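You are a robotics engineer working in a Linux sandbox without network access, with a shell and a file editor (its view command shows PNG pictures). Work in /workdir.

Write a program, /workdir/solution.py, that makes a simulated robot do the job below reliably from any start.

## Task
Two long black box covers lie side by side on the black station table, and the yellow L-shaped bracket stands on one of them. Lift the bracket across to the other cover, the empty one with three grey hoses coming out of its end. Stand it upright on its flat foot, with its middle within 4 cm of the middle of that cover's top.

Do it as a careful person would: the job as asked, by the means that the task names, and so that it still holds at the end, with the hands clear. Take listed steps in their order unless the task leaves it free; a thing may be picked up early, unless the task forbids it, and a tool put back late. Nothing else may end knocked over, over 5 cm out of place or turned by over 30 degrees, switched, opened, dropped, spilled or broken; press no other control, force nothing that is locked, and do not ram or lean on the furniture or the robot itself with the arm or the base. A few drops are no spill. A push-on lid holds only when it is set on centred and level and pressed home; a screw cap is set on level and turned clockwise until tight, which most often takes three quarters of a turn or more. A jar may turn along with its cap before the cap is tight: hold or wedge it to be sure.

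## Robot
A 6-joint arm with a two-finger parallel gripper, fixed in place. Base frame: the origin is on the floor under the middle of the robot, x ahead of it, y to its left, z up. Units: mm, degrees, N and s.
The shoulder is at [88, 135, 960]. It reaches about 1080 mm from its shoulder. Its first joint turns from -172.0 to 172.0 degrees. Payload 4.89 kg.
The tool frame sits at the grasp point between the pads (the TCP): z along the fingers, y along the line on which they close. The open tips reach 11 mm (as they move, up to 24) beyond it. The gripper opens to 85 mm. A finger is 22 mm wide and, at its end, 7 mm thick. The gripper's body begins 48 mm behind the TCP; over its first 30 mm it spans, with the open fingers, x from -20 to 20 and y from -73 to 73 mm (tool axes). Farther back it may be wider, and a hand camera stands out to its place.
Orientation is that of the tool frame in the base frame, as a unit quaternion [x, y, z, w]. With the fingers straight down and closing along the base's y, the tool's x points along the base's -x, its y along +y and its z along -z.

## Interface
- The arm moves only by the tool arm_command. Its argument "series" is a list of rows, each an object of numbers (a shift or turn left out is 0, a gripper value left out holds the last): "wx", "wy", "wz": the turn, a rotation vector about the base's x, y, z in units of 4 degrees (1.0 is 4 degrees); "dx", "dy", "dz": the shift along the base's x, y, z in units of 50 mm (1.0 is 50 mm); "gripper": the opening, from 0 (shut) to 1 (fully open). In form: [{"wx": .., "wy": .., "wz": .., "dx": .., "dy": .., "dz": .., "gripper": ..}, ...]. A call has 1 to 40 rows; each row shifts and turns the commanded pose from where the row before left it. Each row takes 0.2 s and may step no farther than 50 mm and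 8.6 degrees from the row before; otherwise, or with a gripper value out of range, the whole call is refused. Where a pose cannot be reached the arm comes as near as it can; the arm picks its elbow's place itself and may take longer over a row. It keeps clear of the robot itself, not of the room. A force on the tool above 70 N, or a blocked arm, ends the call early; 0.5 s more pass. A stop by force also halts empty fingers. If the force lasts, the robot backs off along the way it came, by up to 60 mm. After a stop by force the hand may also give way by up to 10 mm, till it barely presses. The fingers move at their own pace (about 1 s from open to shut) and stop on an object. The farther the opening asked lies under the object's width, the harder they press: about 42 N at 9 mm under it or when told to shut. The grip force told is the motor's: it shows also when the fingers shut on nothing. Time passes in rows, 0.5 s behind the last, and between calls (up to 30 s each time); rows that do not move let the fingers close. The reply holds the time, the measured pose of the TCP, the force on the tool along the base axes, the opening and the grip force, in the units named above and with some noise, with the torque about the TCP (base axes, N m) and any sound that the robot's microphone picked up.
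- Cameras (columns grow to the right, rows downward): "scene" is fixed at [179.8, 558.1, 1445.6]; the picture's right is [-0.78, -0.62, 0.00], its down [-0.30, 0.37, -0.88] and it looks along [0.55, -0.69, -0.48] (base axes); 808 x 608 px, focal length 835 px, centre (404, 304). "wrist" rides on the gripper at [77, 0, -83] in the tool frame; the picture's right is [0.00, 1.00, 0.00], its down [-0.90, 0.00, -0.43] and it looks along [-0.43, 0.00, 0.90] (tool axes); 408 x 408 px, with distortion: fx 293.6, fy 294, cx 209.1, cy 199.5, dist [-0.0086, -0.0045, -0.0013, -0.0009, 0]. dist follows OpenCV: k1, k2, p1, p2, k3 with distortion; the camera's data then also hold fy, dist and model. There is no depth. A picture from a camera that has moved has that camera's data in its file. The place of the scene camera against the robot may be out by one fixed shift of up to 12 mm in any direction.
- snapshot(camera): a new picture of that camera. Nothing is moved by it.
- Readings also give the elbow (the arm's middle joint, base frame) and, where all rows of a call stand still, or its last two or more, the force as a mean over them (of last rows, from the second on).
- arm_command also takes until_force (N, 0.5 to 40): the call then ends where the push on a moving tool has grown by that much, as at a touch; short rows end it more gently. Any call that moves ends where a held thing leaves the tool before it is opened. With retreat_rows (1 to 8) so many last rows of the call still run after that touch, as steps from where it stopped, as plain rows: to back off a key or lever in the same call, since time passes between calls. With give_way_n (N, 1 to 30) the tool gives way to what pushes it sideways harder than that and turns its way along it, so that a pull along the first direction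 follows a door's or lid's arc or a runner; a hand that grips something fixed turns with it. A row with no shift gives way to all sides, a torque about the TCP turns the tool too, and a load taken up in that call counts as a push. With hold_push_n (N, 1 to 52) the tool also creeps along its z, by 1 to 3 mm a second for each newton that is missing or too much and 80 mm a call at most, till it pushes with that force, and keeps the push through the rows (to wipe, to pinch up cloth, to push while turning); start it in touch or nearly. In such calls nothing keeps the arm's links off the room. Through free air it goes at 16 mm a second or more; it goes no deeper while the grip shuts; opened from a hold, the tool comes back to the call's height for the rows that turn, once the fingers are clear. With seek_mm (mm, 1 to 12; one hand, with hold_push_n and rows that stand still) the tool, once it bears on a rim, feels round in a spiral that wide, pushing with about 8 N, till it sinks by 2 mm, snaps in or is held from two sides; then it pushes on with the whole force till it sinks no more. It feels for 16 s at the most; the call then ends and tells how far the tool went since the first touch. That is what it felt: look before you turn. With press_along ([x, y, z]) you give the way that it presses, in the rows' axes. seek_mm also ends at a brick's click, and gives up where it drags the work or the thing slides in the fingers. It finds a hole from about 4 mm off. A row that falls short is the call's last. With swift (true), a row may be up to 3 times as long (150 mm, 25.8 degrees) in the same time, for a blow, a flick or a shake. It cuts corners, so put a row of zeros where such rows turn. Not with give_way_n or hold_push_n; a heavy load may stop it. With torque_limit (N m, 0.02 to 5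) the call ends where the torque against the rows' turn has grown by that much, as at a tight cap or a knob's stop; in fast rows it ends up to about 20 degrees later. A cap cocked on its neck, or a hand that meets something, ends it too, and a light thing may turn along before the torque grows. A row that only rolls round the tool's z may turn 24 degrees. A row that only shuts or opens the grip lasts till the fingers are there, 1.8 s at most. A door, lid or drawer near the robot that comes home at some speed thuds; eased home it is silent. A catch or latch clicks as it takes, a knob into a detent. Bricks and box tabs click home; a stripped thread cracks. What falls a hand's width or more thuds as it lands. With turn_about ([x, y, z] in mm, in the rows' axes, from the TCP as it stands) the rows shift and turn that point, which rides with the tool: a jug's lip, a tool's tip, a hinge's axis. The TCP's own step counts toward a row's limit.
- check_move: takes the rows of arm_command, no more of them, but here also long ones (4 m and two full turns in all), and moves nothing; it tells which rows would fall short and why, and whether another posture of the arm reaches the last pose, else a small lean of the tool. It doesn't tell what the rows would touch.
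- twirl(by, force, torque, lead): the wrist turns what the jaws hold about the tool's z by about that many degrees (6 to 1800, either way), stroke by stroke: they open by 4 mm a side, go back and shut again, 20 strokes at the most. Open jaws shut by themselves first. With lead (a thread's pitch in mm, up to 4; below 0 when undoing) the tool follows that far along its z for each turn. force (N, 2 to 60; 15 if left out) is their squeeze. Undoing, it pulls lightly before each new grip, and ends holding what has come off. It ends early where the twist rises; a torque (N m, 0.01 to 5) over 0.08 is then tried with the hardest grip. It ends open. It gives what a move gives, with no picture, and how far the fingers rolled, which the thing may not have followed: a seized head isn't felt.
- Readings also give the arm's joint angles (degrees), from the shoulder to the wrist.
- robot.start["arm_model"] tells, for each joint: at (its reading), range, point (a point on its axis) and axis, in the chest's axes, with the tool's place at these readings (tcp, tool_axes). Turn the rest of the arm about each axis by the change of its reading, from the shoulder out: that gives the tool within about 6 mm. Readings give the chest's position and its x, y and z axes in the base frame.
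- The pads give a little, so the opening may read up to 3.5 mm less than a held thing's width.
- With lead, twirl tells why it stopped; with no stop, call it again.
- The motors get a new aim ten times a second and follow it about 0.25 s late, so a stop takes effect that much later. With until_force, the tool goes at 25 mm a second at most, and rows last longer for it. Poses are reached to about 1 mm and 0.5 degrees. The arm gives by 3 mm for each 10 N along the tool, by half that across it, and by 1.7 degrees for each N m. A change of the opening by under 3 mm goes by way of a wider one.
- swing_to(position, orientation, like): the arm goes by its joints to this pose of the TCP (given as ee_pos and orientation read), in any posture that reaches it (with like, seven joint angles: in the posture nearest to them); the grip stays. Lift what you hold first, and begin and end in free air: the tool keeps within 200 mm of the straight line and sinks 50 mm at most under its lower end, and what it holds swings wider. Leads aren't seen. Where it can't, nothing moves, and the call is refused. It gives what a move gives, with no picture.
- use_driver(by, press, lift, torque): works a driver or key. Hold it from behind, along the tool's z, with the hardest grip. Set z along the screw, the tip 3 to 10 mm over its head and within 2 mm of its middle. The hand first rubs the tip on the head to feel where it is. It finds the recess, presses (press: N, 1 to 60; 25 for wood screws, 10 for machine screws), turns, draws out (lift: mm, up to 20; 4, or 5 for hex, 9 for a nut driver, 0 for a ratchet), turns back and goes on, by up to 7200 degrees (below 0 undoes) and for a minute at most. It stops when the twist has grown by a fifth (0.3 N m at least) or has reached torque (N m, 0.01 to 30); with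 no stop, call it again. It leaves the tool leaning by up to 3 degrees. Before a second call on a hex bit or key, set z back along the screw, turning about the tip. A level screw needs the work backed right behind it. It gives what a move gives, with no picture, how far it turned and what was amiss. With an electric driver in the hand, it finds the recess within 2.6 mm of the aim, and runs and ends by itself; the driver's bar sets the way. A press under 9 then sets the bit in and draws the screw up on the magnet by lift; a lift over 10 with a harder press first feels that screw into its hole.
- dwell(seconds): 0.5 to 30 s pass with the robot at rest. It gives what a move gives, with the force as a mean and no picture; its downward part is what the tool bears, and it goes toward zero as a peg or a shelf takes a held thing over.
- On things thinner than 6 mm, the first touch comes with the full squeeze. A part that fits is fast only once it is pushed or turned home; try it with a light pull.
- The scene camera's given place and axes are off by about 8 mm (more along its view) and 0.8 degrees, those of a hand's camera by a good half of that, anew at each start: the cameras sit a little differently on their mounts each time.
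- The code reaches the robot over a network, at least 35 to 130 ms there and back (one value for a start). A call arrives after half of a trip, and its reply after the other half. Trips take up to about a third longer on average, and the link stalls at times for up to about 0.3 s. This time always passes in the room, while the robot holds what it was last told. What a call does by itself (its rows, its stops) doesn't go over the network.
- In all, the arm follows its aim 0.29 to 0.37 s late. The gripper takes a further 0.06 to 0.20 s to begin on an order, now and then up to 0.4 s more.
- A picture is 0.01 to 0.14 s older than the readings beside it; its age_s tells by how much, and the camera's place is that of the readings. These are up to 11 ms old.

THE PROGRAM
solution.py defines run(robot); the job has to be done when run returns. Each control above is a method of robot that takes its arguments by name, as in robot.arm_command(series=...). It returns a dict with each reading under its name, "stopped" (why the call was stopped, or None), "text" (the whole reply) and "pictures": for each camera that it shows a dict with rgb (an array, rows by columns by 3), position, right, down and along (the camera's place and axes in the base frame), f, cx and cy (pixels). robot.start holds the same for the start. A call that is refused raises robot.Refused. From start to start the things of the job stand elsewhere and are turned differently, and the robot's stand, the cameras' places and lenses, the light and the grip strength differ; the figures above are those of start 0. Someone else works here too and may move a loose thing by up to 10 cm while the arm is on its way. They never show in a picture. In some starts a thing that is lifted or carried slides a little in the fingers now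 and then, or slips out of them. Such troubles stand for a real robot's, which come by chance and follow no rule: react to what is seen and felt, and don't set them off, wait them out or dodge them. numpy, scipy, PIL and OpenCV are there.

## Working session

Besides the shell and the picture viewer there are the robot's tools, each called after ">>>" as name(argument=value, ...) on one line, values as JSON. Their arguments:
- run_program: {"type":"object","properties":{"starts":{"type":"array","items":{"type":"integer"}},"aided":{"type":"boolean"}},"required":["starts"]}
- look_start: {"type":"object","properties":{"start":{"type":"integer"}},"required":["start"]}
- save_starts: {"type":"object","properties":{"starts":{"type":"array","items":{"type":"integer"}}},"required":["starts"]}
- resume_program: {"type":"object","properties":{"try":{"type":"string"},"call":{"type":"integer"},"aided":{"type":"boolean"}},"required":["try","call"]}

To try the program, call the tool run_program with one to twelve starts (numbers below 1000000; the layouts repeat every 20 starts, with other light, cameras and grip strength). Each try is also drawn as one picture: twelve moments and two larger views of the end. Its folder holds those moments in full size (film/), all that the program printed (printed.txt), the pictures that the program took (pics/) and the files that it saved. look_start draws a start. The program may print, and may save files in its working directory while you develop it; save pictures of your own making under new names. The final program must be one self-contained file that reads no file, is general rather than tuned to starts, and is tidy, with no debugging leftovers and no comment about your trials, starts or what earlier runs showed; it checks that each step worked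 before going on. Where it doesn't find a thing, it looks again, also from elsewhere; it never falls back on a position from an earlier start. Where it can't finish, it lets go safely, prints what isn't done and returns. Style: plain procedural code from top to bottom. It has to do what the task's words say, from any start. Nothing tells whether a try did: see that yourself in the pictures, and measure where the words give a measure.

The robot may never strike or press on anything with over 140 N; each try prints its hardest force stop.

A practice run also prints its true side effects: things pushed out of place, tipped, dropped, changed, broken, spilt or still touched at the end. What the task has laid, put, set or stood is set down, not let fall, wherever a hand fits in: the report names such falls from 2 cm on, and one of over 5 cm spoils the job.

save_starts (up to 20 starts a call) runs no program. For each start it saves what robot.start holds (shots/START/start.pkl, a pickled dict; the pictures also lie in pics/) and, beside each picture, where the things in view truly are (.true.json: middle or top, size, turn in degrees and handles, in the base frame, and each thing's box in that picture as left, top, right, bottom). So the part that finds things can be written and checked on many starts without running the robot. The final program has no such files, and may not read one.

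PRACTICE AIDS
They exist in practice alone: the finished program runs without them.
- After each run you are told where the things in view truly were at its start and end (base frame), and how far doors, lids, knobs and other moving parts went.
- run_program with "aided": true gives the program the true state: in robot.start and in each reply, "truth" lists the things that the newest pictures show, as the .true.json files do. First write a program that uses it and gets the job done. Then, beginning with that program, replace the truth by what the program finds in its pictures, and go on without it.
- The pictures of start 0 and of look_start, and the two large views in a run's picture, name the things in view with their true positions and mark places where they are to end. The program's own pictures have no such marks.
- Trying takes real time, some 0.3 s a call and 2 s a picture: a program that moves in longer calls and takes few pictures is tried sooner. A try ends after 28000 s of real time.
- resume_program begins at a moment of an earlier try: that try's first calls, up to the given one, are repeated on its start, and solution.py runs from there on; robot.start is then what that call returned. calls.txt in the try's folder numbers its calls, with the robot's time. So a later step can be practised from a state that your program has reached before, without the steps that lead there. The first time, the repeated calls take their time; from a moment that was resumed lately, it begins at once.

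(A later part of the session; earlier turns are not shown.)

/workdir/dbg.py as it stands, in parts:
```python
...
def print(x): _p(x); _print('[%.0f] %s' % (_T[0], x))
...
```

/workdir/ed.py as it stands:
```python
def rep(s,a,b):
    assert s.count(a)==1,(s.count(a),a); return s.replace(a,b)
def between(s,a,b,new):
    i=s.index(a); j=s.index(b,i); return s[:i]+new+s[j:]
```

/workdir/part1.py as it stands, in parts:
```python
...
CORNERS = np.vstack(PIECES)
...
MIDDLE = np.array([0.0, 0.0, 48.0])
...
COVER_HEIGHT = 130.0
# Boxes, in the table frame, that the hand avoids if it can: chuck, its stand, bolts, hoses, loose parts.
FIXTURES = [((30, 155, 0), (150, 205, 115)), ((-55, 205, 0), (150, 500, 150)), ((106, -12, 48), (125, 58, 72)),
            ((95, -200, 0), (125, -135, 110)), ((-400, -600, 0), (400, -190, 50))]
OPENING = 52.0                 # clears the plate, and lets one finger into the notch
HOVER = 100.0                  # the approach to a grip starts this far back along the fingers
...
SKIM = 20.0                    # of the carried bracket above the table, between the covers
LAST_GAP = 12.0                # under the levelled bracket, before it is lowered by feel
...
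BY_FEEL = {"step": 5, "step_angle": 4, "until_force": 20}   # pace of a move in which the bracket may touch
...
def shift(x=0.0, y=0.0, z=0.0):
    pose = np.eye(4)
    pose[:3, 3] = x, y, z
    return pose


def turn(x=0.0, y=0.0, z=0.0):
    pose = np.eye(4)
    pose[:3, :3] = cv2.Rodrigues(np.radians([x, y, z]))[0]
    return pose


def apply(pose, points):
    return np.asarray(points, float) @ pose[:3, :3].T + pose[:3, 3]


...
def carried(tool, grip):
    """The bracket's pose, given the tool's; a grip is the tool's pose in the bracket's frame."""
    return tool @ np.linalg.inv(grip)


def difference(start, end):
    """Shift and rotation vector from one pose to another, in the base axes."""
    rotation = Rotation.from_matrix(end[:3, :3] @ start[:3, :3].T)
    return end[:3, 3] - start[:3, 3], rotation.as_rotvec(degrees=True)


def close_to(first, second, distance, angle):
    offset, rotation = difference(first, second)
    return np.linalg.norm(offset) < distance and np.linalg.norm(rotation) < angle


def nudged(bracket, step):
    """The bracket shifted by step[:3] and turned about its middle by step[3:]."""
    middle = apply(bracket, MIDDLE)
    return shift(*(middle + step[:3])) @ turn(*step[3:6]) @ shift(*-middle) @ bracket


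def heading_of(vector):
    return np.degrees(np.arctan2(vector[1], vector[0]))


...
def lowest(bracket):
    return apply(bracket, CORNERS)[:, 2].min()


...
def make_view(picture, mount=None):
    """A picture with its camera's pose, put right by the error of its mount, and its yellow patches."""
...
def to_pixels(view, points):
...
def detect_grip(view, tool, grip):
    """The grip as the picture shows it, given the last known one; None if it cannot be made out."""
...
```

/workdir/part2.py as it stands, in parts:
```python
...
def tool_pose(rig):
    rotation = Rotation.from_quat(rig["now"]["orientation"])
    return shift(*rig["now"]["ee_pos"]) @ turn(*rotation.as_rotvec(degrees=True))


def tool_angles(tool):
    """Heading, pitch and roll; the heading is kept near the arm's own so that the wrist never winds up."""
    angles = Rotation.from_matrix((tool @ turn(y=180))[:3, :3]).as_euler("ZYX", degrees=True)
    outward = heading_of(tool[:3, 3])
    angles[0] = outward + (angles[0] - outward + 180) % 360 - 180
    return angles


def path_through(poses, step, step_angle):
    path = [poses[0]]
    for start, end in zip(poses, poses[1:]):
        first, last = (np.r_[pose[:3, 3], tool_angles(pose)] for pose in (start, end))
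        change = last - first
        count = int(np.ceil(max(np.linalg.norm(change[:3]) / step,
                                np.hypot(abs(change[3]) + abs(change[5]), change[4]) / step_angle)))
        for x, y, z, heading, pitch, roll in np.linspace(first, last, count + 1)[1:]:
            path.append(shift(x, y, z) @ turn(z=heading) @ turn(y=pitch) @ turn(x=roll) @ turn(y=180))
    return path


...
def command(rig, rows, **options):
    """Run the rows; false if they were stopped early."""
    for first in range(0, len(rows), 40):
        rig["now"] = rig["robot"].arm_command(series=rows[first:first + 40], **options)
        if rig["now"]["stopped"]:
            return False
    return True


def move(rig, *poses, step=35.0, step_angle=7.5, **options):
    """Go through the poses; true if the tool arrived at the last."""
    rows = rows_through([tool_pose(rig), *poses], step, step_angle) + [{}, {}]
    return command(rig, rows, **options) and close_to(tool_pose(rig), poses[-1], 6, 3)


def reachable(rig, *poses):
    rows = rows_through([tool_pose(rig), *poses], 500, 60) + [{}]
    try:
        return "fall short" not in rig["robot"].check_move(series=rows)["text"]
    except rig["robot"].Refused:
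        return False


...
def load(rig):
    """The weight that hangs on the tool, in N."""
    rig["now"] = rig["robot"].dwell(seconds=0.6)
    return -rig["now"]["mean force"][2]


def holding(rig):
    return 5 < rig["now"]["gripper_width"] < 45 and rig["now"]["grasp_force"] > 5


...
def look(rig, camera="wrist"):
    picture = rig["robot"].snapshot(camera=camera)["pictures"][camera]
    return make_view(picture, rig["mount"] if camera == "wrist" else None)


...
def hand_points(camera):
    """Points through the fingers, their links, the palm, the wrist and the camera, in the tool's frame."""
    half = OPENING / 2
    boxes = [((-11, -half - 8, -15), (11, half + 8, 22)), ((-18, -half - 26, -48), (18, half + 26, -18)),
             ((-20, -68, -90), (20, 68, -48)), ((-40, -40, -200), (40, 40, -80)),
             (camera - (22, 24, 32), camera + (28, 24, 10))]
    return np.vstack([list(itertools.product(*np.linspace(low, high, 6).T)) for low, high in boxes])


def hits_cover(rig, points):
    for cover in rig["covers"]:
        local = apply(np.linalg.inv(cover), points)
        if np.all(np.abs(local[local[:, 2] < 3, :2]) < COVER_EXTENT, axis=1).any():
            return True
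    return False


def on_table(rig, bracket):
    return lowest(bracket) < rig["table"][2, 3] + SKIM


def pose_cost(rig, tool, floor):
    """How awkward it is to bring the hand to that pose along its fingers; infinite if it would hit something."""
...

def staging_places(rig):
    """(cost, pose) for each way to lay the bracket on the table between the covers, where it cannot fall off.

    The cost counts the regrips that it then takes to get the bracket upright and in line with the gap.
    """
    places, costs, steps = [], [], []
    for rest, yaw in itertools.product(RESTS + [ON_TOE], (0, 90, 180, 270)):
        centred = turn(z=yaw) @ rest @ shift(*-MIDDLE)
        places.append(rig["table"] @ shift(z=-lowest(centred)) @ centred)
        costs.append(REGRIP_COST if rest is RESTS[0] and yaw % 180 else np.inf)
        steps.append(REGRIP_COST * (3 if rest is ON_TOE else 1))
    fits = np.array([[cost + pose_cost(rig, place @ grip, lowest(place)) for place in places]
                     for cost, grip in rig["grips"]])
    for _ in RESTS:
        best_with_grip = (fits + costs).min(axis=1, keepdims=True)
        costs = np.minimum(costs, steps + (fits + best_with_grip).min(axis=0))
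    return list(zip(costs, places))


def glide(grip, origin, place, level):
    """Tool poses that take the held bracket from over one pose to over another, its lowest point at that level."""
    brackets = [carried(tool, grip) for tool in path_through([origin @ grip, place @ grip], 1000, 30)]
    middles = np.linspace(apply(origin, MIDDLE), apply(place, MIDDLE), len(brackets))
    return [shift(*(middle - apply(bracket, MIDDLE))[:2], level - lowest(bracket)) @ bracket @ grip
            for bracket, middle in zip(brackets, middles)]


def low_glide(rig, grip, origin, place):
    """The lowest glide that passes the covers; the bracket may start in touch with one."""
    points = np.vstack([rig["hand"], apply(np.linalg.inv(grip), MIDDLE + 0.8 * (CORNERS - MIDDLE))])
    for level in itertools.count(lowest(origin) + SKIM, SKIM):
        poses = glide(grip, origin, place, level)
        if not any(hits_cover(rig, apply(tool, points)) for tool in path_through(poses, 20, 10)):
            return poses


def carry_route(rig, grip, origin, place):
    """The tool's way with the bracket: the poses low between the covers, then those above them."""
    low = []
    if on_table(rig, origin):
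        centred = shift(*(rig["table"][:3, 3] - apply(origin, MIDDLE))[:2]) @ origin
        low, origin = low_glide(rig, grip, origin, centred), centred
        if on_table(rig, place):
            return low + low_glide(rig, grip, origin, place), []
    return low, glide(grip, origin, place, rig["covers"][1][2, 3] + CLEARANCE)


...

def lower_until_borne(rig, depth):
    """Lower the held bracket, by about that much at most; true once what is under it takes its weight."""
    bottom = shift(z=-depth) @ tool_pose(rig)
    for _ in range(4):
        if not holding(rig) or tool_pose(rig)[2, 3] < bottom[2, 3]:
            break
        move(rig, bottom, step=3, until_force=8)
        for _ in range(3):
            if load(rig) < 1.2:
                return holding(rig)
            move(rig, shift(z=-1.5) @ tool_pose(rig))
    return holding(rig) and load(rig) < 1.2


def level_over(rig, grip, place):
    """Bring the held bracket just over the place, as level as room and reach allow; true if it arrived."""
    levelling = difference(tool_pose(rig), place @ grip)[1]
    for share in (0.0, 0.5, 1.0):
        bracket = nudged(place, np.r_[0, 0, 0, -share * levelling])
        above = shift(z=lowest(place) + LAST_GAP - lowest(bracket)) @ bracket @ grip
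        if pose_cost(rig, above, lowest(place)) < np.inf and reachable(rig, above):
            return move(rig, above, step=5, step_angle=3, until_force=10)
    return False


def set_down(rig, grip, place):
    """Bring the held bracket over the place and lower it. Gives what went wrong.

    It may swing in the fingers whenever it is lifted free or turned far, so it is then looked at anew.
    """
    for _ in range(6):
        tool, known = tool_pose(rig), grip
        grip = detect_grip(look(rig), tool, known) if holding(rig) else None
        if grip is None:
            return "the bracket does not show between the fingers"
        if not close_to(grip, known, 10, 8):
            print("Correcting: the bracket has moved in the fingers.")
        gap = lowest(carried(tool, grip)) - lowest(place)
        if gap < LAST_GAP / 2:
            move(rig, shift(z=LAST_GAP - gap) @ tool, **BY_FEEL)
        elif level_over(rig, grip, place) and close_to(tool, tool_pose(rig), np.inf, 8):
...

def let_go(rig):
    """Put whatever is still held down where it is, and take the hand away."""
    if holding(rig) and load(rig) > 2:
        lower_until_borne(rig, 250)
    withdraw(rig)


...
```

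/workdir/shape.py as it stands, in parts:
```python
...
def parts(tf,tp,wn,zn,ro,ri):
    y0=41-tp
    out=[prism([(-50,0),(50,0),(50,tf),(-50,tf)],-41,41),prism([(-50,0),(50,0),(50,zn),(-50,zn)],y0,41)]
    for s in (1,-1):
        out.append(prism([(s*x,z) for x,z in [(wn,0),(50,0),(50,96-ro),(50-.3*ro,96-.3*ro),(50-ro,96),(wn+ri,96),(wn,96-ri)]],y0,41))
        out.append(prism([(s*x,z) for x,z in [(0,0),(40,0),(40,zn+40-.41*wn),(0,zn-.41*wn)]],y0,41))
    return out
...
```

View /workdir/runs/015_start109/film.png

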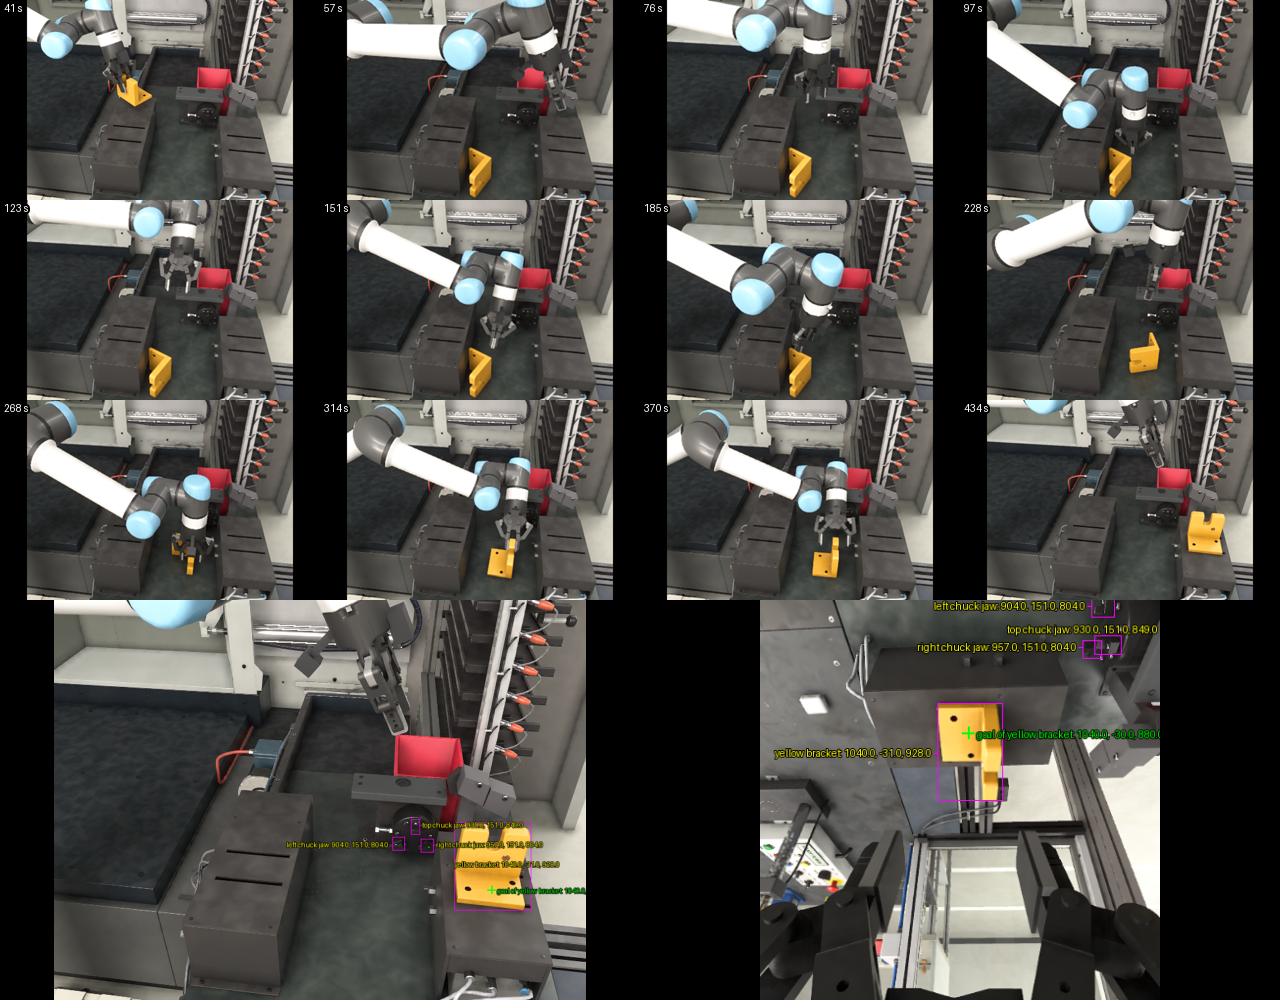

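```bash
cd /workdir && cat > t9.py <<'E'
import pickle,glob,sys,warnings;warnings.simplefilter('ignore')
exec(open('part1.py').read()+open('part2.py').read())
B=eval(sys.argv[1]); ims=[]
def draw(v,table):
    im=cv2.resize(np.clip((v['rgb'][:,:,::-1]/255.)**.6*255,0,255).astype(np.uint8),None,fx=2,fy=2,interpolation=cv2.INTER_CUBIC)
    for (lo,hi),col in zip(B,[(0,255,0),(0,255,255),(255,0,255),(255,255,0)]):
        C=np.array(list(itertools.product(*zip(lo,hi))),float); p=(to_pixels(v,apply(table,C))*2).astype(int)
        for i,j in itertools.combinations(range(8),2):
            if (C[i]!=C[j]).sum()==1: cv2.line(im,tuple(map(int,p[i])),tuple(map(int,p[j])),col,1)
    c=(to_pixels(v,apply(table,(90,220,120)))*2).astype(int); im=cv2.copyMakeBorder(im,600,600,600,600,0)
    return cv2.resize(im[c[1]+330:c[1]+870,c[0]+330:c[0]+870],(420,420),interpolation=cv2.INTER_AREA)
for run,t in (('009_start100',shift(797,-30,750)),('009_start108',shift(797,-30,750)),('011_start113',shift(686,643,750)@turn(z=45)@shift(-193))):
    L=pickle.load(open(f'runs/{run}/log.pkl','rb')); ims.append(draw(make_view(L[0][2]['pictures']['scene']),t))
cv2.imwrite('z.png',np.hstack(ims))
L=pickle.load(open('runs/015_start109/log.pkl','rb')); pts=apply(np.linalg.inv(shift(846,-25,748.6)@turn(z=-2))@tool_pose({'now':L[96][2]}),hand_points(np.array([77,0,-83.])))
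print([np.minimum(pts-lo,hi-pts).min(axis=1).max().round() for lo,hi in B])
E
python t9.py "[((30,155,0),(150,205,115)),((-55,205,0),(150,300,150))]"
```

```text
[np.float64(-3.0), np.float64(4.0)]
```

View /workdir/z.png

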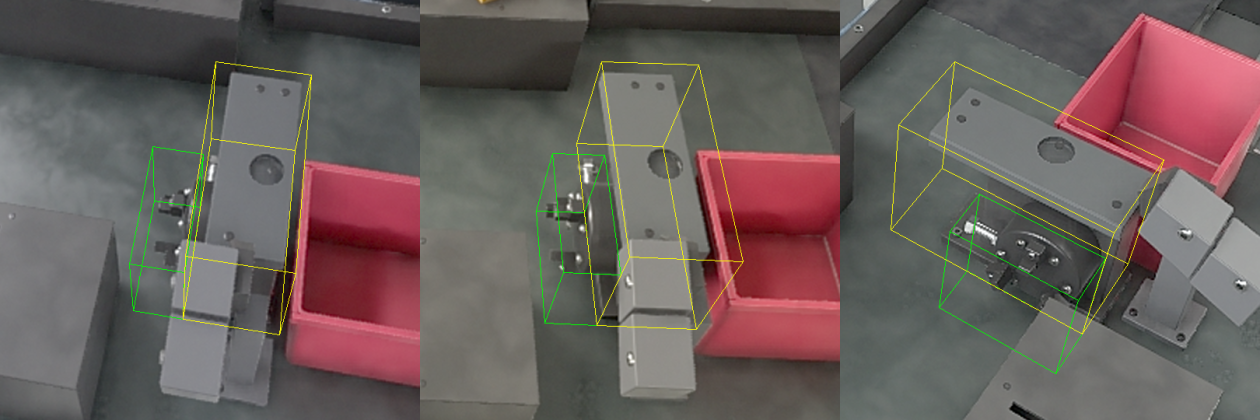

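```bash
cd /workdir && cat > t10.py <<'E'
import pickle,warnings;warnings.simplefilter('ignore')
exec(open('part1.py').read()+open('part2.py').read())
V=[]
for run,t in (('009_start100',shift(797,-30,750)),('009_start108',shift(797,-30,750)),('011_start113',shift(686,643,750)@turn(z=45)@shift(-193))):
    V.append((make_view(pickle.load(open(f'runs/{run}/log.pkl','rb'))[0][2]['pictures']['scene']),t))
def px(k,p):
    v,t=V[k]; return (to_pixels(v,apply(t,p))*2-(to_pixels(v,apply(t,(90,220,120)))*2).astype(int)+270)*420/540+[420*k,0]
for name,obs in dict(blk_near=[(184,241),(619,240),(1155,203)],blk_far=[(238,244),(689,240),(1177,168)],bar=[(231,72),(599,73),(931,135)],bolt2=[(161,356),(631,360),(1241,285)]).items():
    r=least_squares(lambda p:np.concatenate([px(k,p)-o for k,o in enumerate(obs)]),[90,220,120]); print(name,r.x.round(),np.abs(r.fun).max().round())
E
python t10.py; cat simplan.py; grep -n "hits_cover\|FIXTURES" part2.py
```

```text
blk_near [168. 195. 213.] 17.0
blk_far [166. 242. 213.] 9.0
bar [-35. 211. 153.] 12.0
bolt2 [248. 194. 177.] 9.0
import warnings;warnings.simplefilter('ignore')
import time,collections,sys
exec(open('part1.py').read()+open('part2.py').read())
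np.set_printoptions(suppress=True,precision=1,linewidth=200)
def ok(T):
    W=T[:3,3]-242*T[:3,2]-[60,0,960]; r=np.hypot(*W[:2]); th=np.arctan2(W[1],W[0])-np.arcsin(134/r)
    n=np.array([-np.sin(th),np.cos(th),0]); a=np.cross(T[:3,2],n); a/=np.linalg.norm(a)
    W1=W-100*a-134*n
    return np.linalg.norm(W1)<815
calls=[0]
def reachable(rig,*poses):
    calls[0]+=1
    assert len(rows_through([shift(700,0,1100)@tool_attitude(55,0),*poses],500,60))<40
    return all(ok(T) for T in poses)
def mkrig(X,Y):
    goal=shift(X,Y,880);home=shift(X-385,Y,880)
    rig=dict(covers=(home,goal),grips=all_grips(),failed=[],free_height=1028,now=dict(orientation=[0,1,0,0],ee_pos=[800,0,1060]),hand=hand_points(np.array([77.,0,-83])))
    rig["table"] = goal @ shift(relative(goal, home)[0, 3] / 2, 0, -COVER_HEIGHT)
    t=time.time();rig['stages']=staging_places(rig);print('stages',time.time()-t,np.array([c for c,p in rig['stages']]).reshape(-1,4))
    return rig
NAMES='UEEBT'
def name(B): return NAMES[int(np.argmax([B[2,:3]@R[2,:3] for R in RESTS]))]
def gname(rig,g): return {0:'p',20:'f',40:'e'}.get([c for c,x in rig['grips'] if x is g][0],'r')
def seq(rig,B):
    out=name(B)
    for _ in range(7):
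        p=plan_transfer(rig,B)
        if p is None: return out+' STUCK'
        bf,ac=carry_route(rig,p[0],B,p[1])
        h=max([lowest(t@np.linalg.inv(p[0])) for t in bf],default=1000)-750
        B=p[1]
        if 10<tilt_of(B)<30: B=shift(*B[:2,3],750)@turn(z=heading_of(B[:,0]))
        if not on_table(rig,B): return out+' -%s%.0f> goal'%(gname(rig,p[0]),180-tilt_of(B@p[0]))
        out+=' -%s%s> %s'%(gname(rig,p[0]),'' if h<45 else '^',name(B))
    return out+' LOOP'
if __name__=='__main__':
  rng=np.random.default_rng(1)
  for X,Y in ((1040,20),(990,-30)):
    rig=mkrig(X,Y); C=collections.Counter(); stuck=[]
    for it in range(int(sys.argv[1])):
        k=rng.integers(5); yaw=rng.uniform(0,360);A=turn(z=yaw)@RESTS[k]@shift(*-MIDDLE); P=apply(A,CORNERS)
        lo,hi=-121-P[:,0].min(),120-P[:,0].max(); x=np.clip(rng.uniform(lo-15,hi+15),lo,hi); y=rng.uniform(-110,110)
        s=seq(rig,rig['table']@shift(x,y,-lowest(A))@A); C[s]+=1
        if 'STUCK' in s: stuck.append((NAMES[k],round(yaw),round(x-lo),round(hi-x)))
    for k in range(5):
        for c in (0,1):
            for yaw in range(10,360,45):
                A=turn(z=yaw)@RESTS[k]@shift(*-MIDDLE); C[['home ','goal '][c]+seq(rig,rig['covers'][c]@shift(0,50,-lowest(A))@A)]+=1
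    for s,n in sorted(C.items()): print(n,s)
    print(sorted(stuck))
240:def hits_cover(rig, points):
261:    if twist > 165 or points[:, 2].min() < floor + 1.5 or hits_cover(rig, points):
264:    intrusion = max(np.minimum(local - low, high - local).min(axis=1).max() for low, high in FIXTURES)
300:        if not any(hits_cover(rig, apply(tool, points)) for tool in path_through(poses, 20, 10)):
```

```bash
cd /workdir && (python simplan.py 150 > sp_before.txt &) ; sleep 2; python - <<'E'
from ed import *
s=open('part1.py').read()
s=between(s,'# Boxes, in the table frame','OPENING = ','''# Boxes, in the table frame, that the hand keeps out of: the chuck, its stand and the post beside it.
SOLIDS = [((30, 155, 0), (150, 205, 115)), ((-55, 200, 0), (150, 500, 160)), ((150, 185, 0), (290, 260, 225))]
# Boxes that are mostly air, and that the hand avoids if it can: bolts, hoses and loose parts.
CLUTTER = [((106, -12, 48), (125, 58, 72)), ((95, -200, 0), (125, -135, 110)), ((-400, -600, 0), (400, -190, 50))]
''')
open('part1.py','w').write(s)
s=open('part2.py').read()
s=rep(s,'''             (camera - (22, 24, 32),''','''             ((-45, -45, -300), (45, 45, -200)), (camera - (22, 24, 32),''')
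s=rep(s,'''def on_table(''','''def intrusion(rig, points, boxes):
    """How deep the points reach into any of the boxes."""
    local = apply(np.linalg.inv(rig["table"]), points)
    return max(0.0, *(np.minimum(local - low, high - local).min(axis=1).max() for low, high in boxes))


def collides(rig, points):
    return hits_cover(rig, points) or intrusion(rig, points, SOLIDS) > 0


def on_table(''')
s=between(s,'''    if twist > 165 or''','def staging_places','''    if twist > 165 or points[:, 2].min() < floor + 1.5 or collides(rig, points):
        return np.inf
    return lean + twist / 30 + 100 * intrusion(rig, points, CLUTTER)


''')
s=between(s,'def low_glide(','def carry_route(','''def low_glide(rig, grip, origin, place):
    """The lowest glide on which nothing is hit; the bracket may start in touch with a cover."""
    core = MIDDLE + 0.8 * (CORNERS - MIDDLE)
    for level in itertools.count(lowest(origin) + SKIM, SKIM):
        poses = glide(grip, origin, place, level)
        if not any(collides(rig, apply(tool, rig["hand"])) or hits_cover(rig, apply(carried(tool, grip), core))
                   for tool in path_through(poses, 20, 10)):
            return poses


''')
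s=rep(s,'''    """Run the rows; false if they were stopped early."""''','''    """Run the rows; false if they were stopped early or the arm touched something."""''')
s=rep(s,'''        if rig["now"]["stopped"]:
''','''        if rig["now"]["stopped"] or "leant on" in rig["now"]["text"]:
''')
s=between(s,'def lower_until_borne(','def let_go(','''def lower_until_borne(rig, depth):
    """Lower the held bracket, at most that far and only while the hand has room; true once it is borne."""
    hand = apply(tool_pose(rig), rig["hand"])
    room = next((drop for drop in np.arange(0, depth, 2) if collides(rig, hand - (0, 0, drop))), depth)
    bottom = shift(z=-room) @ tool_pose(rig)
    for _ in range(4):
        at_bottom = move(rig, bottom, step=3, until_force=8)
        for _ in range(3):
            if not holding(rig) or load(rig) < 1.2:
                return holding(rig)
            if not move(rig, shift(z=-1.5) @ tool_pose(rig)):
                return False
        if at_bottom:
            break
    return load(rig) < 1.2


def level_over(rig, grip, place):
    """Bring the held bracket just over the place, as level as room and reach allow; back off if it is stopped."""
    start = tool_pose(rig)
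    levelling = difference(start, place @ grip)[1]
    for share in (0.0, 0.5, 1.0):
        bracket = nudged(place, np.r_[0, 0, 0, -share * levelling])
        standing = shift(z=lowest(place) - lowest(bracket)) @ bracket @ grip
        above = shift(z=LAST_GAP) @ standing
        if pose_cost(rig, standing, lowest(place)) < np.inf and reachable(rig, above):
            if move(rig, above, step=5, step_angle=3, until_force=10):
                return True
            move(rig, start, step=5, step_angle=3)
            break
    return False


def set_down(rig, grip, place):
    """Bring the held bracket over the place and lower it. Gives what went wrong.

    It may swing in the fingers whenever it is lifted free or turned far, so it is then looked at anew.
    """
    for _ in range(6):
        tool, known = tool_pose(rig), grip
        grip = detect_grip(look(rig), tool, known) if holding(rig) else None
        if grip is None:
            return "the bracket does not show between the fingers"
        if not close_to(grip, known, 10, 8):
            print("Correcting: the bracket has moved in the fingers.")
        gap = lowest(carried(tool, grip)) - lowest(place)
        if gap < LAST_GAP / 2:
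            arrived = move(rig, shift(z=LAST_GAP - gap) @ tool, **BY_FEEL)
        else:
            arrived = level_over(rig, grip, place)
            if arrived and close_to(tool, tool_pose(rig), np.inf, 8):
                return None if lower_until_borne(rig, LAST_GAP + 15) else "the bracket was not felt to touch down"
        if not arrived:
            break
    return "the bracket could not be brought over its place"


''')
s=between(s,'def tool_angles(','def path_through(','''def tool_angles(tool):
    """Heading, pitch and roll; the heading is kept near the arm's own so that the wrist never winds up."""
    ahead, outward = -tool[:3, 0], heading_of(tool[:3, 3])
    heading = outward + (heading_of(ahead) - outward + 180) % 360 - 180
    pitch, roll = np.arctan2(-ahead[2], np.hypot(*ahead[:2])), np.arctan2(tool[2, 1], -tool[2, 2])
    return np.array([heading, np.degrees(pitch), np.degrees(roll)])


''')
open('part2.py','w').write(s)
exec(open('part1.py').read()+s)
for r in Rotation.random(200,random_state=1):
    T=shift(700,100,0)@turn(*r.as_rotvec(degrees=True)); h,p,ro=tool_angles(T)
    assert np.allclose(shift(700,100,0)@turn(z=h)@turn(y=p)@turn(x=ro)@turn(y=180),T,atol=1e-6)
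E
python simplan.py 150 > sp_after.txt; sleep 5; for f in sp_before.txt sp_after.txt; do echo == $f; grep -E "STUCK|LOOP|^\[" $f | cut -c1-200 | tr '\n' ';'; echo; done; awk 'length>120{print FILENAME": "FNR": "length}' part1.py part2.py
```

```text
== sp_before.txt
1 T STUCK;1 goal B STUCK;8 goal T STUCK;[('T', 264, 11, 96)];1 B STUCK;2 T STUCK;8 goal T STUCK;[('B', 272, 0, 142), ('T', 263, 43, 62), ('T', 274, 7, 102)];
== sp_after.txt
1 E STUCK;2 T STUCK;1 goal B STUCK;8 goal T STUCK;[('E', 280, 144, 0), ('T', 189, 8, 115), ('T', 264, 11, 96)];1 B STUCK;2 E STUCK;2 T STUCK;8 goal T STUCK;[('B', 272, 0, 142), ('E', 26, 12, 134), ('E', 351, 127, 16), ('T', 263, 43, 62), ('T', 274, 7, 102)];
```

```bash
cd /workdir && ls && wc -l part1.py part2.py && cat part1.py
```

```text
brief.py
calls.py
clean_012.py
common.py
dbg.py
dbg.txt
ed.py
fallshort.py
geo.py
geo2.py
gripopt.py
held.pkl
held.py
m_scene0.png
m_scene1.png
m_scene2.png
m_wrist.png
masks.py
mk.py
mkresume.py
part1.py
part1_v2.py
part1_v3.py
part2.py
part2_v2.py
part2_v3.py
pics
pv.py
replay.py
resume109.py
resume2008.py
runs
shape.py
shots
show.py
simplan.py
solution.py
sp.txt
sp_after.txt
sp_before.txt
start0
t1.py
t10.py
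t2.py
t3.py
t4.py
t5.py
t6.py
t7.py
t8.py
t9.py
vis0.py
z.png
z2.png
  357 part1.py
  535 part2.py
  892 total
"""Lift the yellow bracket from its cover and stand it on the middle of the empty cover.

Poses are 4 x 4 matrices; lengths are in mm and angles in degrees.
Bracket frame: origin under the middle of the foot, x along the upright plate, y toward it, z up.
Cover frame: origin on the top between its two slots, x along the slots away from the robot, z up.
Table frame: the same axes, with the origin on the table midway between the covers.
"""
import itertools

import cv2
import numpy as np
from scipy.ndimage import gaussian_filter1d, map_coordinates
from scipy.optimize import least_squares
from scipy.spatial.transform import Rotation

# The bracket as convex pieces: (outline in x and z, extent in y), each with its mirror image in x.
HALF_SHAPE = [
    ([(-20, 0), (50, 0), (50, 10.5), (-20, 10.5)], (-41, 41)),
    ([(-20, 0), (40, 0), (40, 57.6), (-20, 57.6)], (21.5, 41)),
    ([(0, 0), (40, 0), (40, 93), (0, 53)], (21.5, 41)),
    ([(11.6, 0), (50, 0), (50, 89.6), (48.1, 94.1), (43.6, 96), (15, 96), (11.6, 92.6)], (21.5, 41)),
]
PIECES = [np.array([(side * x, y, z) for x, z in profile for y in extent], float)
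          for profile, extent in HALF_SHAPE for side in (1, -1)]
CORNERS = np.vstack(PIECES)
PIECE_ENDS = np.cumsum([len(piece) for piece in PIECES])[:-1]
MIDDLE = np.array([0.0, 0.0, 48.0])
# Grips as the fingers' angle and the TCP's place: from an end, on plate or foot; and across a prong (y, z).
END_GRIPS = [(90, -4, 22), (105, -18, 0), (120, -32, 3)]
PRONG_GRIPS = [(-105, 14, 79), (-90, 16, 83), (-75, 14, 85), (-45, 14, 86), (-25, 23, 88), (-8, 21, 86),
               (0, 31, 86), (30, 36, 87), (85, 40, 78), (105, 40, 76), (126, 40, 77), (141, 45, 76)]
SLOT_LENGTH = 108.0
SLOT_SPACING = 66.0
SLOT_OFFSET = 4.0              # the slots lie this far beyond a cover's centre line
COVER_EXTENT = (76.0, 240.0)   # no cover reaches farther than this from its frame's origin
COVER_HEIGHT = 130.0
# Boxes, in the table frame, that the hand keeps out of: the chuck, its stand and the post beside it.
SOLIDS = [((30, 155, 0), (150, 205, 115)), ((-55, 200, 0), (150, 500, 160)), ((150, 185, 0), (290, 260, 225))]
# Boxes that are mostly air, and that the hand avoids if it can: bolts, hoses and loose parts.
CLUTTER = [((106, -12, 48), (125, 58, 72)), ((95, -200, 0), (125, -135, 110)), ((-400, -600, 0), (400, -190, 50))]
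OPENING = 52.0                 # clears the plate, and lets one finger into the notch
HOVER = 100.0                  # the approach to a grip starts this far back along the fingers
CLEARANCE = 45.0               # of the carried bracket above the covers
SKIM = 20.0                    # of the carried bracket above the table, between the covers
LAST_GAP = 12.0                # under the levelled bracket, before it is lowered by feel
TOLERANCE = 25.0               # measured distance from the cover's middle that counts as placed
REGRIP_COST = 300.0            # planning costs are in degrees of the hand's lean
ATTEMPTS = 40
BY_FEEL = {"step": 5, "step_angle": 4, "until_force": 20}   # pace of a move in which the bracket may touch


# ---------------------------------------------------------------- poses

def shift(x=0.0, y=0.0, z=0.0):
    pose = np.eye(4)
    pose[:3, 3] = x, y, z
    return pose


def turn(x=0.0, y=0.0, z=0.0):
    pose = np.eye(4)
    pose[:3, :3] = cv2.Rodrigues(np.radians([x, y, z]))[0]
    return pose


def apply(pose, points):
    return np.asarray(points, float) @ pose[:3, :3].T + pose[:3, 3]


def relative(frame, pose):
    return np.linalg.solve(frame, pose)


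def carried(tool, grip):
    """The bracket's pose, given the tool's; a grip is the tool's pose in the bracket's frame."""
    return tool @ np.linalg.inv(grip)


def difference(start, end):
    """Shift and rotation vector from one pose to another, in the base axes."""
    rotation = Rotation.from_matrix(end[:3, :3] @ start[:3, :3].T)
    return end[:3, 3] - start[:3, 3], rotation.as_rotvec(degrees=True)


def close_to(first, second, distance, angle):
    offset, rotation = difference(first, second)
    return np.linalg.norm(offset) < distance and np.linalg.norm(rotation) < angle


def nudged(bracket, step):
    """The bracket shifted by step[:3] and turned about its middle by step[3:]."""
    middle = apply(bracket, MIDDLE)
    return shift(*(middle + step[:3])) @ turn(*step[3:6]) @ shift(*-middle) @ bracket


def heading_of(vector):
    return np.degrees(np.arctan2(vector[1], vector[0]))


def tilt_of(bracket):
    return np.degrees(np.arccos(np.clip(bracket[2, 2], -1, 1)))


def lowest(bracket):
    return apply(bracket, CORNERS)[:, 2].min()


# How the bracket can lie: on its foot, on either end, on its back, or on both free edges.
RESTS = [turn(), turn(y=90), turn(y=-90), turn(x=-90), turn(x=126)]
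ON_TOE = turn(x=22)   # let go like this, it settles on its foot


# ---------------------------------------------------------------- pictures

def make_view(picture, mount=None):
    """A picture with its camera's pose, put right by the error of its mount, and its yellow patches."""
    camera = np.eye(4)
    camera[:3] = np.column_stack([picture[key] for key in ("right", "down", "along", "position")])
    rgb = cv2.GaussianBlur(picture["rgb"].astype(np.float32), (0, 0), 0.6)
    grey = rgb.mean(axis=2)
    usable = (grey > 20) & (rgb.max(axis=2) < 245) & (np.ptp(rgb, axis=2) < 0.35 * grey)
    cast = np.median(rgb[usable] / grey[usable, None], axis=0) if usable.any() else 1.0
    red, green, blue = np.moveaxis(rgb / cast, 2, 0)
    yellow = (red - blue > 0.1 * red + 24) & (green - blue > 0.38 * (red - blue)) & (green < 1.15 * red)
    glaring = (rgb[..., 0] > 240) & (rgb[..., 1] > 225) & (rgb[..., 1] - rgb[..., 2] > 25) & (green - blue > 25)
    mask = cv2.morphologyEx((yellow | glaring).astype(np.uint8), cv2.MORPH_OPEN, np.ones((3, 3), np.uint8))
    patches = cv2.findContours(mask, cv2.RETR_EXTERNAL, cv2.CHAIN_APPROX_NONE)[0]
    patches = sorted((p for p in patches if cv2.contourArea(p) > 250), key=cv2.contourArea, reverse=True)
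    return dict(picture, camera=camera if mount is None else camera @ mount, grey=grey,
                yellowness=0.6 * red + 0.4 * green - blue, patches=patches)


def to_pixels(view, points):
    local = apply(np.linalg.inv(view["camera"]), points)
    depth = np.maximum(local[..., 2], 5.0)
    x, y = local[..., 0] / depth, local[..., 1] / depth
    if view.get("dist") is not None:
        k1, k2, p1, p2, k3 = view["dist"]
        a, b = np.clip(x, -1, 1), np.clip(y, -1, 1)
        r2 = a * a + b * b
        gain = 1 + r2 * (k1 + r2 * (k2 + r2 * k3))
        x = x * gain + 2 * p1 * a * b + p2 * (r2 + 2 * a * a)
        y = y * gain + 2 * p2 * a * b + p1 * (r2 + 2 * b * b)
    return np.stack([view["cx"] + view["f"] * x, view["cy"] + view.get("fy", view["f"]) * y], axis=-1)


def with_patch(view, patch):
    """The view with one yellow patch as a mask, and that patch's edge to a fraction of a pixel.

    Dim yellow may be the bracket's reflection, so it gets little weight and few edge points.
    """
    height, width = view["grey"].shape
    mask = cv2.drawContours(np.zeros((height, width), np.uint8), [patch], 0, 1, -1)
    points = gaussian_filter1d(patch[:, 0].astype(float), 1.5, axis=0, mode="wrap")
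    along = np.roll(points, -1, axis=0) - np.roll(points, 1, axis=0)
    outward = along[:, ::-1] * [-1, 1] / (np.linalg.norm(along, axis=1, keepdims=True) + 1e-9)
    steps = np.arange(-4, 3.1, 0.25)
    probes = points[:, None] + steps[:, None] * outward[:, None]
    values = map_coordinates(view["yellowness"], [probes[..., 1], probes[..., 0]], order=1, mode="nearest")
    weights = np.maximum(-np.gradient(values, axis=1), 0) ** 3 + 1e-9
    edge = points + outward * (weights @ steps / weights.sum(axis=1))[:, None]
    contrast = values[:, :12].max(axis=1) - values[:, -6:].min(axis=1)
    sharpness = np.clip(contrast / max(np.percentile(contrast, 70), 1), 0, 1)
    inside = np.all((points > 3) & (points < [width - 4, height - 4]), axis=1)
    running = np.cumsum(inside * (sharpness > 0.3) * sharpness ** 2)
    kept = np.unique(np.searchsorted(running, np.linspace(0, running[-1], 150)[1:]))
    strength = np.clip(view["yellowness"] / max(np.median(view["yellowness"][mask > 0]), 1), 0, 1)
    return dict(view, mask=mask, mask_weights=mask * strength ** 3, edge=edge[kept])


# ---------------------------------------------------------------- seeing the bracket

def piece_outlines(view, bracket):
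    pieces = np.split(to_pixels(view, apply(bracket, CORNERS)), PIECE_ENDS)
    return [p[cv2.convexHull(p.astype(np.float32), returnPoints=False)[:, 0]] for p in pieces]


def silhouette(view, bracket):
    mask = np.zeros(view["grey"].shape, np.uint8)
    for outline in piece_outlines(view, bracket):
        cv2.fillConvexPoly(mask, np.round(outline * 8).astype(np.int32), 1, shift=3)
    return mask


def overlap(view, bracket):
    drawn = silhouette(view, bracket) > 0
    return np.count_nonzero(view["mask"][drawn]) / (np.count_nonzero(drawn) + view["mask_weights"][~drawn].sum())


def edge_errors(view, bracket):
    """Signed distance, in pixels, of each point of the yellow edge from the model's silhouette."""
    errors = np.full(len(view["edge"]), np.inf)
    for outline in piece_outlines(view, bracket):
        normals = np.diff(outline, axis=0, append=outline[:1])[:, ::-1] * [1, -1]
        normals /= np.linalg.norm(normals, axis=1, keepdims=True) + 1e-12
        errors = np.minimum(errors, (view["edge"] @ normals.T - (normals * outline).sum(axis=1)).max(axis=1))
    return errors


def agreement(view, bracket):
    """From 0 to 1: how well a pose explains both the area and the edge of the yellow patch."""
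    tolerance = max(1.0, np.sqrt(np.count_nonzero(view["mask"])) / 90)
    return (overlap(view, bracket) + np.mean(np.abs(edge_errors(view, bracket)) < tolerance)) / 2


def robust_fit(errors, count):
    """Parameters that minimise the errors: first broadly, then ignoring the outliers."""
    step = np.zeros(count)
    for scale in (3.0, 0.6):
        step = least_squares(lambda s: errors(s - 10), step + 10, loss="cauchy", f_scale=scale,
                             max_nfev=25, ftol=1e-3).x - 10
    return step


def refine(view, bracket, levelness):
    """Fit the bracket to the yellow edge; levelness is how firmly it keeps its tilt."""
    step = robust_fit(lambda s: np.r_[edge_errors(view, nudged(bracket, s)), s[:3] / 100,
                                      np.tile(s[3:5], 10) * levelness], 6)
    return nudged(bracket, step)


def place_on_patch(view, attitude):
    """The bracket in that attitude, placed so that its silhouette has the patch's middle and size."""
    seen = cv2.moments(view["mask"], True)
    target = np.array([seen["m10"], seen["m01"]]) / seen["m00"]
    pixel, depth = target, view["f"] * np.sqrt(9000 / seen["m00"])
    for _ in range(3):
        ray = np.append((pixel - [view["cx"], view["cy"]]) / view["f"], 1)
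        bracket = shift(*apply(view["camera"], ray * depth)) @ attitude @ shift(*-MIDDLE)
        drawn = cv2.moments(silhouette(view, bracket), True)
        if drawn["m00"] == 0:
            break
        scale = np.sqrt(drawn["m00"] / seen["m00"])
        pixel = target + (pixel - np.array([drawn["m10"], drawn["m01"]]) / drawn["m00"]) / scale
        depth *= scale
    return bracket


def in_full_view(view, bracket):
    """Whether the bracket would lie inside the picture and near enough to be made out."""
    pixels = to_pixels(view, apply(bracket, CORNERS))
    inside = np.all((pixels > -10) & (pixels < np.array(view["grey"].shape[::-1]) + 10))
    return inside and np.linalg.norm(bracket[:3, 3] - view["camera"][:3, 3]) < 2.5 * view["f"]


def detect_bracket(view):
    """The best match in a picture as (agreement, pose, view of its patch), however the bracket lies."""
    best = (0.0, None, view)
    for patch in view["patches"][:2]:
        seen = with_patch(view, patch)
        for rests, tries, levelness in ((RESTS[:1], 4, 2.0), (RESTS, 10, 0.02)):
            guesses = [place_on_patch(seen, turn(z=yaw) @ rest) for rest in rests for yaw in range(0, 360, 12)]
            for guess in sorted(guesses, key=lambda pose: -overlap(seen, pose))[:tries]:
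                bracket = refine(seen, guess, levelness)
                if in_full_view(seen, bracket):
                    best = max(best, (agreement(seen, bracket), bracket, seen), key=lambda match: match[0])
            if best[0] > 0.88:
                return best
    return best


def fit_mount(views, bracket):
    """Solve for the standing bracket and the error of the hand camera's mount together."""
    def corrected(step):
        mount = shift(*step[6:9]) @ turn(*step[9:])
        return nudged(bracket, step), mount, [dict(view, camera=view["camera"] @ mount) for view in views]

    def errors(step):
        pose, _, moved = corrected(step)
        return np.concatenate([edge_errors(view, pose) for view in moved]
                              + [np.tile(pose[:2, 2], 10) * 200, step[6:9] / 15, step[9:]])

    pose, mount, moved = corrected(robust_fit(errors, 12))
    return min(agreement(view, pose) for view in moved), pose, mount


def shows(view, bracket, slack):
    """Whether the largest yellow patch is the bracket within that many mm of this pose, even if partly hidden."""
    if not view["patches"]:
        return False
    seen = with_patch(view, view["patches"][0])
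    drawn = [silhouette(seen, bracket @ shift(*offset)) for offset in itertools.product((-slack, slack), repeat=3)]
    stray = seen["mask_weights"][~np.any(drawn, axis=0)].sum()
    return stray < 0.05 * seen["mask_weights"].sum() and overlap(seen, bracket) > 0.2


def slid(grip, step):
    return grip @ shift(*step[:3]) @ turn(*step[3:])


def refine_grip(view, tool, grip):
    """Fit the grip to the yellow edge, as (agreement, grip); between the pads the bracket only slides and swings."""
    stiffness = np.array([0.01, 0.1, 0.01, 0.3, 0.01, 0.3])
    step = robust_fit(lambda s: np.r_[edge_errors(view, carried(tool, slid(grip, s))), np.tile(s * stiffness, 10)], 6)
    return agreement(view, carried(tool, slid(grip, step))), slid(grip, step)


def detect_grip(view, tool, grip):
    """The grip as the picture shows it, given the last known one; None if it cannot be made out."""
    if not view["patches"]:
        return None
    seen = with_patch(view, view["patches"][0])
    matches = [refine_grip(seen, tool, grip)]
    if matches[0][0] < 0.8:
        steps = itertools.product(range(-45, 46, 15), [0], range(-45, 1, 15), [0], range(-120, 121, 15), [0])
        guesses = sorted((slid(grip, step) for step in steps), key=lambda guess: -overlap(seen, carried(tool, guess)))
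        matches += [refine_grip(seen, tool, guess) for guess in guesses[:6]]
    for score, match in sorted(matches, key=lambda item: -item[0]):
        between_pads = match[:3, 1] @ grip[:3, 1] > 0.98 and abs(relative(grip, match)[1, 3]) < 8
        if score > 0.45 and between_pads and shows(view, carried(tool, match), 1.5):
            return match
    return grip if shows(view, carried(tool, grip), 8) else None


# ---------------------------------------------------------------- seeing the covers

def slot_darkness(view, frame, reach, cell):
    """Top view of the frame's plane that tells how much darker each thin line is than its surroundings."""
    x, y = np.meshgrid(*[np.arange(-reach, reach + cell / 2, cell)] * 2)
    pixels = to_pixels(view, apply(frame, np.stack([x, y, 0 * x], axis=-1))).astype(np.float32)
    top = cv2.remap(view["grey"], pixels[..., 0], pixels[..., 1], cv2.INTER_LINEAR)
    size = 2 * int(9 / cell) + 1
    around = cv2.morphologyEx(top, cv2.MORPH_CLOSE, cv2.getStructuringElement(cv2.MORPH_ELLIPSE, (size, size)))
    return (around - top) / (around + 6)


def detect_covers(view, centre, reach=650.0, cell=2.0):
    """Frames of the covers whose pair of slots shows at the height of that point, the clearest first."""
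    darkness = slot_darkness(view, shift(*centre), reach, cell)
    size = len(darkness)
    middle = ((size - 1) / 2, (size - 1) / 2)
    quarter, half_gap = round(SLOT_LENGTH / 4 / cell), round(SLOT_SPACING / 2 / cell)
    beyond = round((SLOT_LENGTH / 2 + 8) / cell)

    def mean_over(image, length, width):
        return cv2.blur(image, (2 * int(length / cell / 2) + 1, 2 * int(width / cell / 2) + 1))

    found = []
    for angle in np.arange(-90, 90, 2.0):
        turned = cv2.warpAffine(darkness, cv2.getRotationMatrix2D(middle, angle, 1), (size, size))
        bars = cv2.dilate(mean_over(turned, SLOT_LENGTH / 2, 0), np.ones((3, 1), np.uint8))
        ends = mean_over(turned, 12, 4)
        signs = list(itertools.product((1, -1), repeat=2))
        halves = np.array([np.roll(bars, (i * half_gap, j * quarter), (0, 1)) for i, j in signs])
        overrun = sum(np.roll(ends, (i * half_gap, j * beyond), (0, 1)) for i, j in signs) / 4
        plain = mean_over(turned, SLOT_LENGTH, 40)
        clutter = plain + np.roll(plain, 2 * half_gap, 0) + np.roll(plain, -2 * half_gap, 0)
        score = cv2.GaussianBlur((halves.min(axis=0) + halves.mean(axis=0)) / 2 - overrun - clutter, (0, 0), 0.8)
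        for _ in range(2):
            _, value, _, spot = cv2.minMaxLoc(score)
            found.append((value, shift(*centre) @ turn(z=angle) @ shift(*(np.array(spot) - middle) * cell)))
            cv2.circle(score, spot, int(100 / cell), 0, -1)
    covers = []
    for value, cover in sorted(found, key=lambda item: -item[0]):
        if value > 0.25 and all(np.linalg.norm(cover[:3, 3] - other[:3, 3]) > 100 for other in covers):
            covers.append(cover @ turn(z=0 if cover[:2, 0] @ cover[:2, 3] > 0 else 180) @ shift(-SLOT_OFFSET))
    return covers
```

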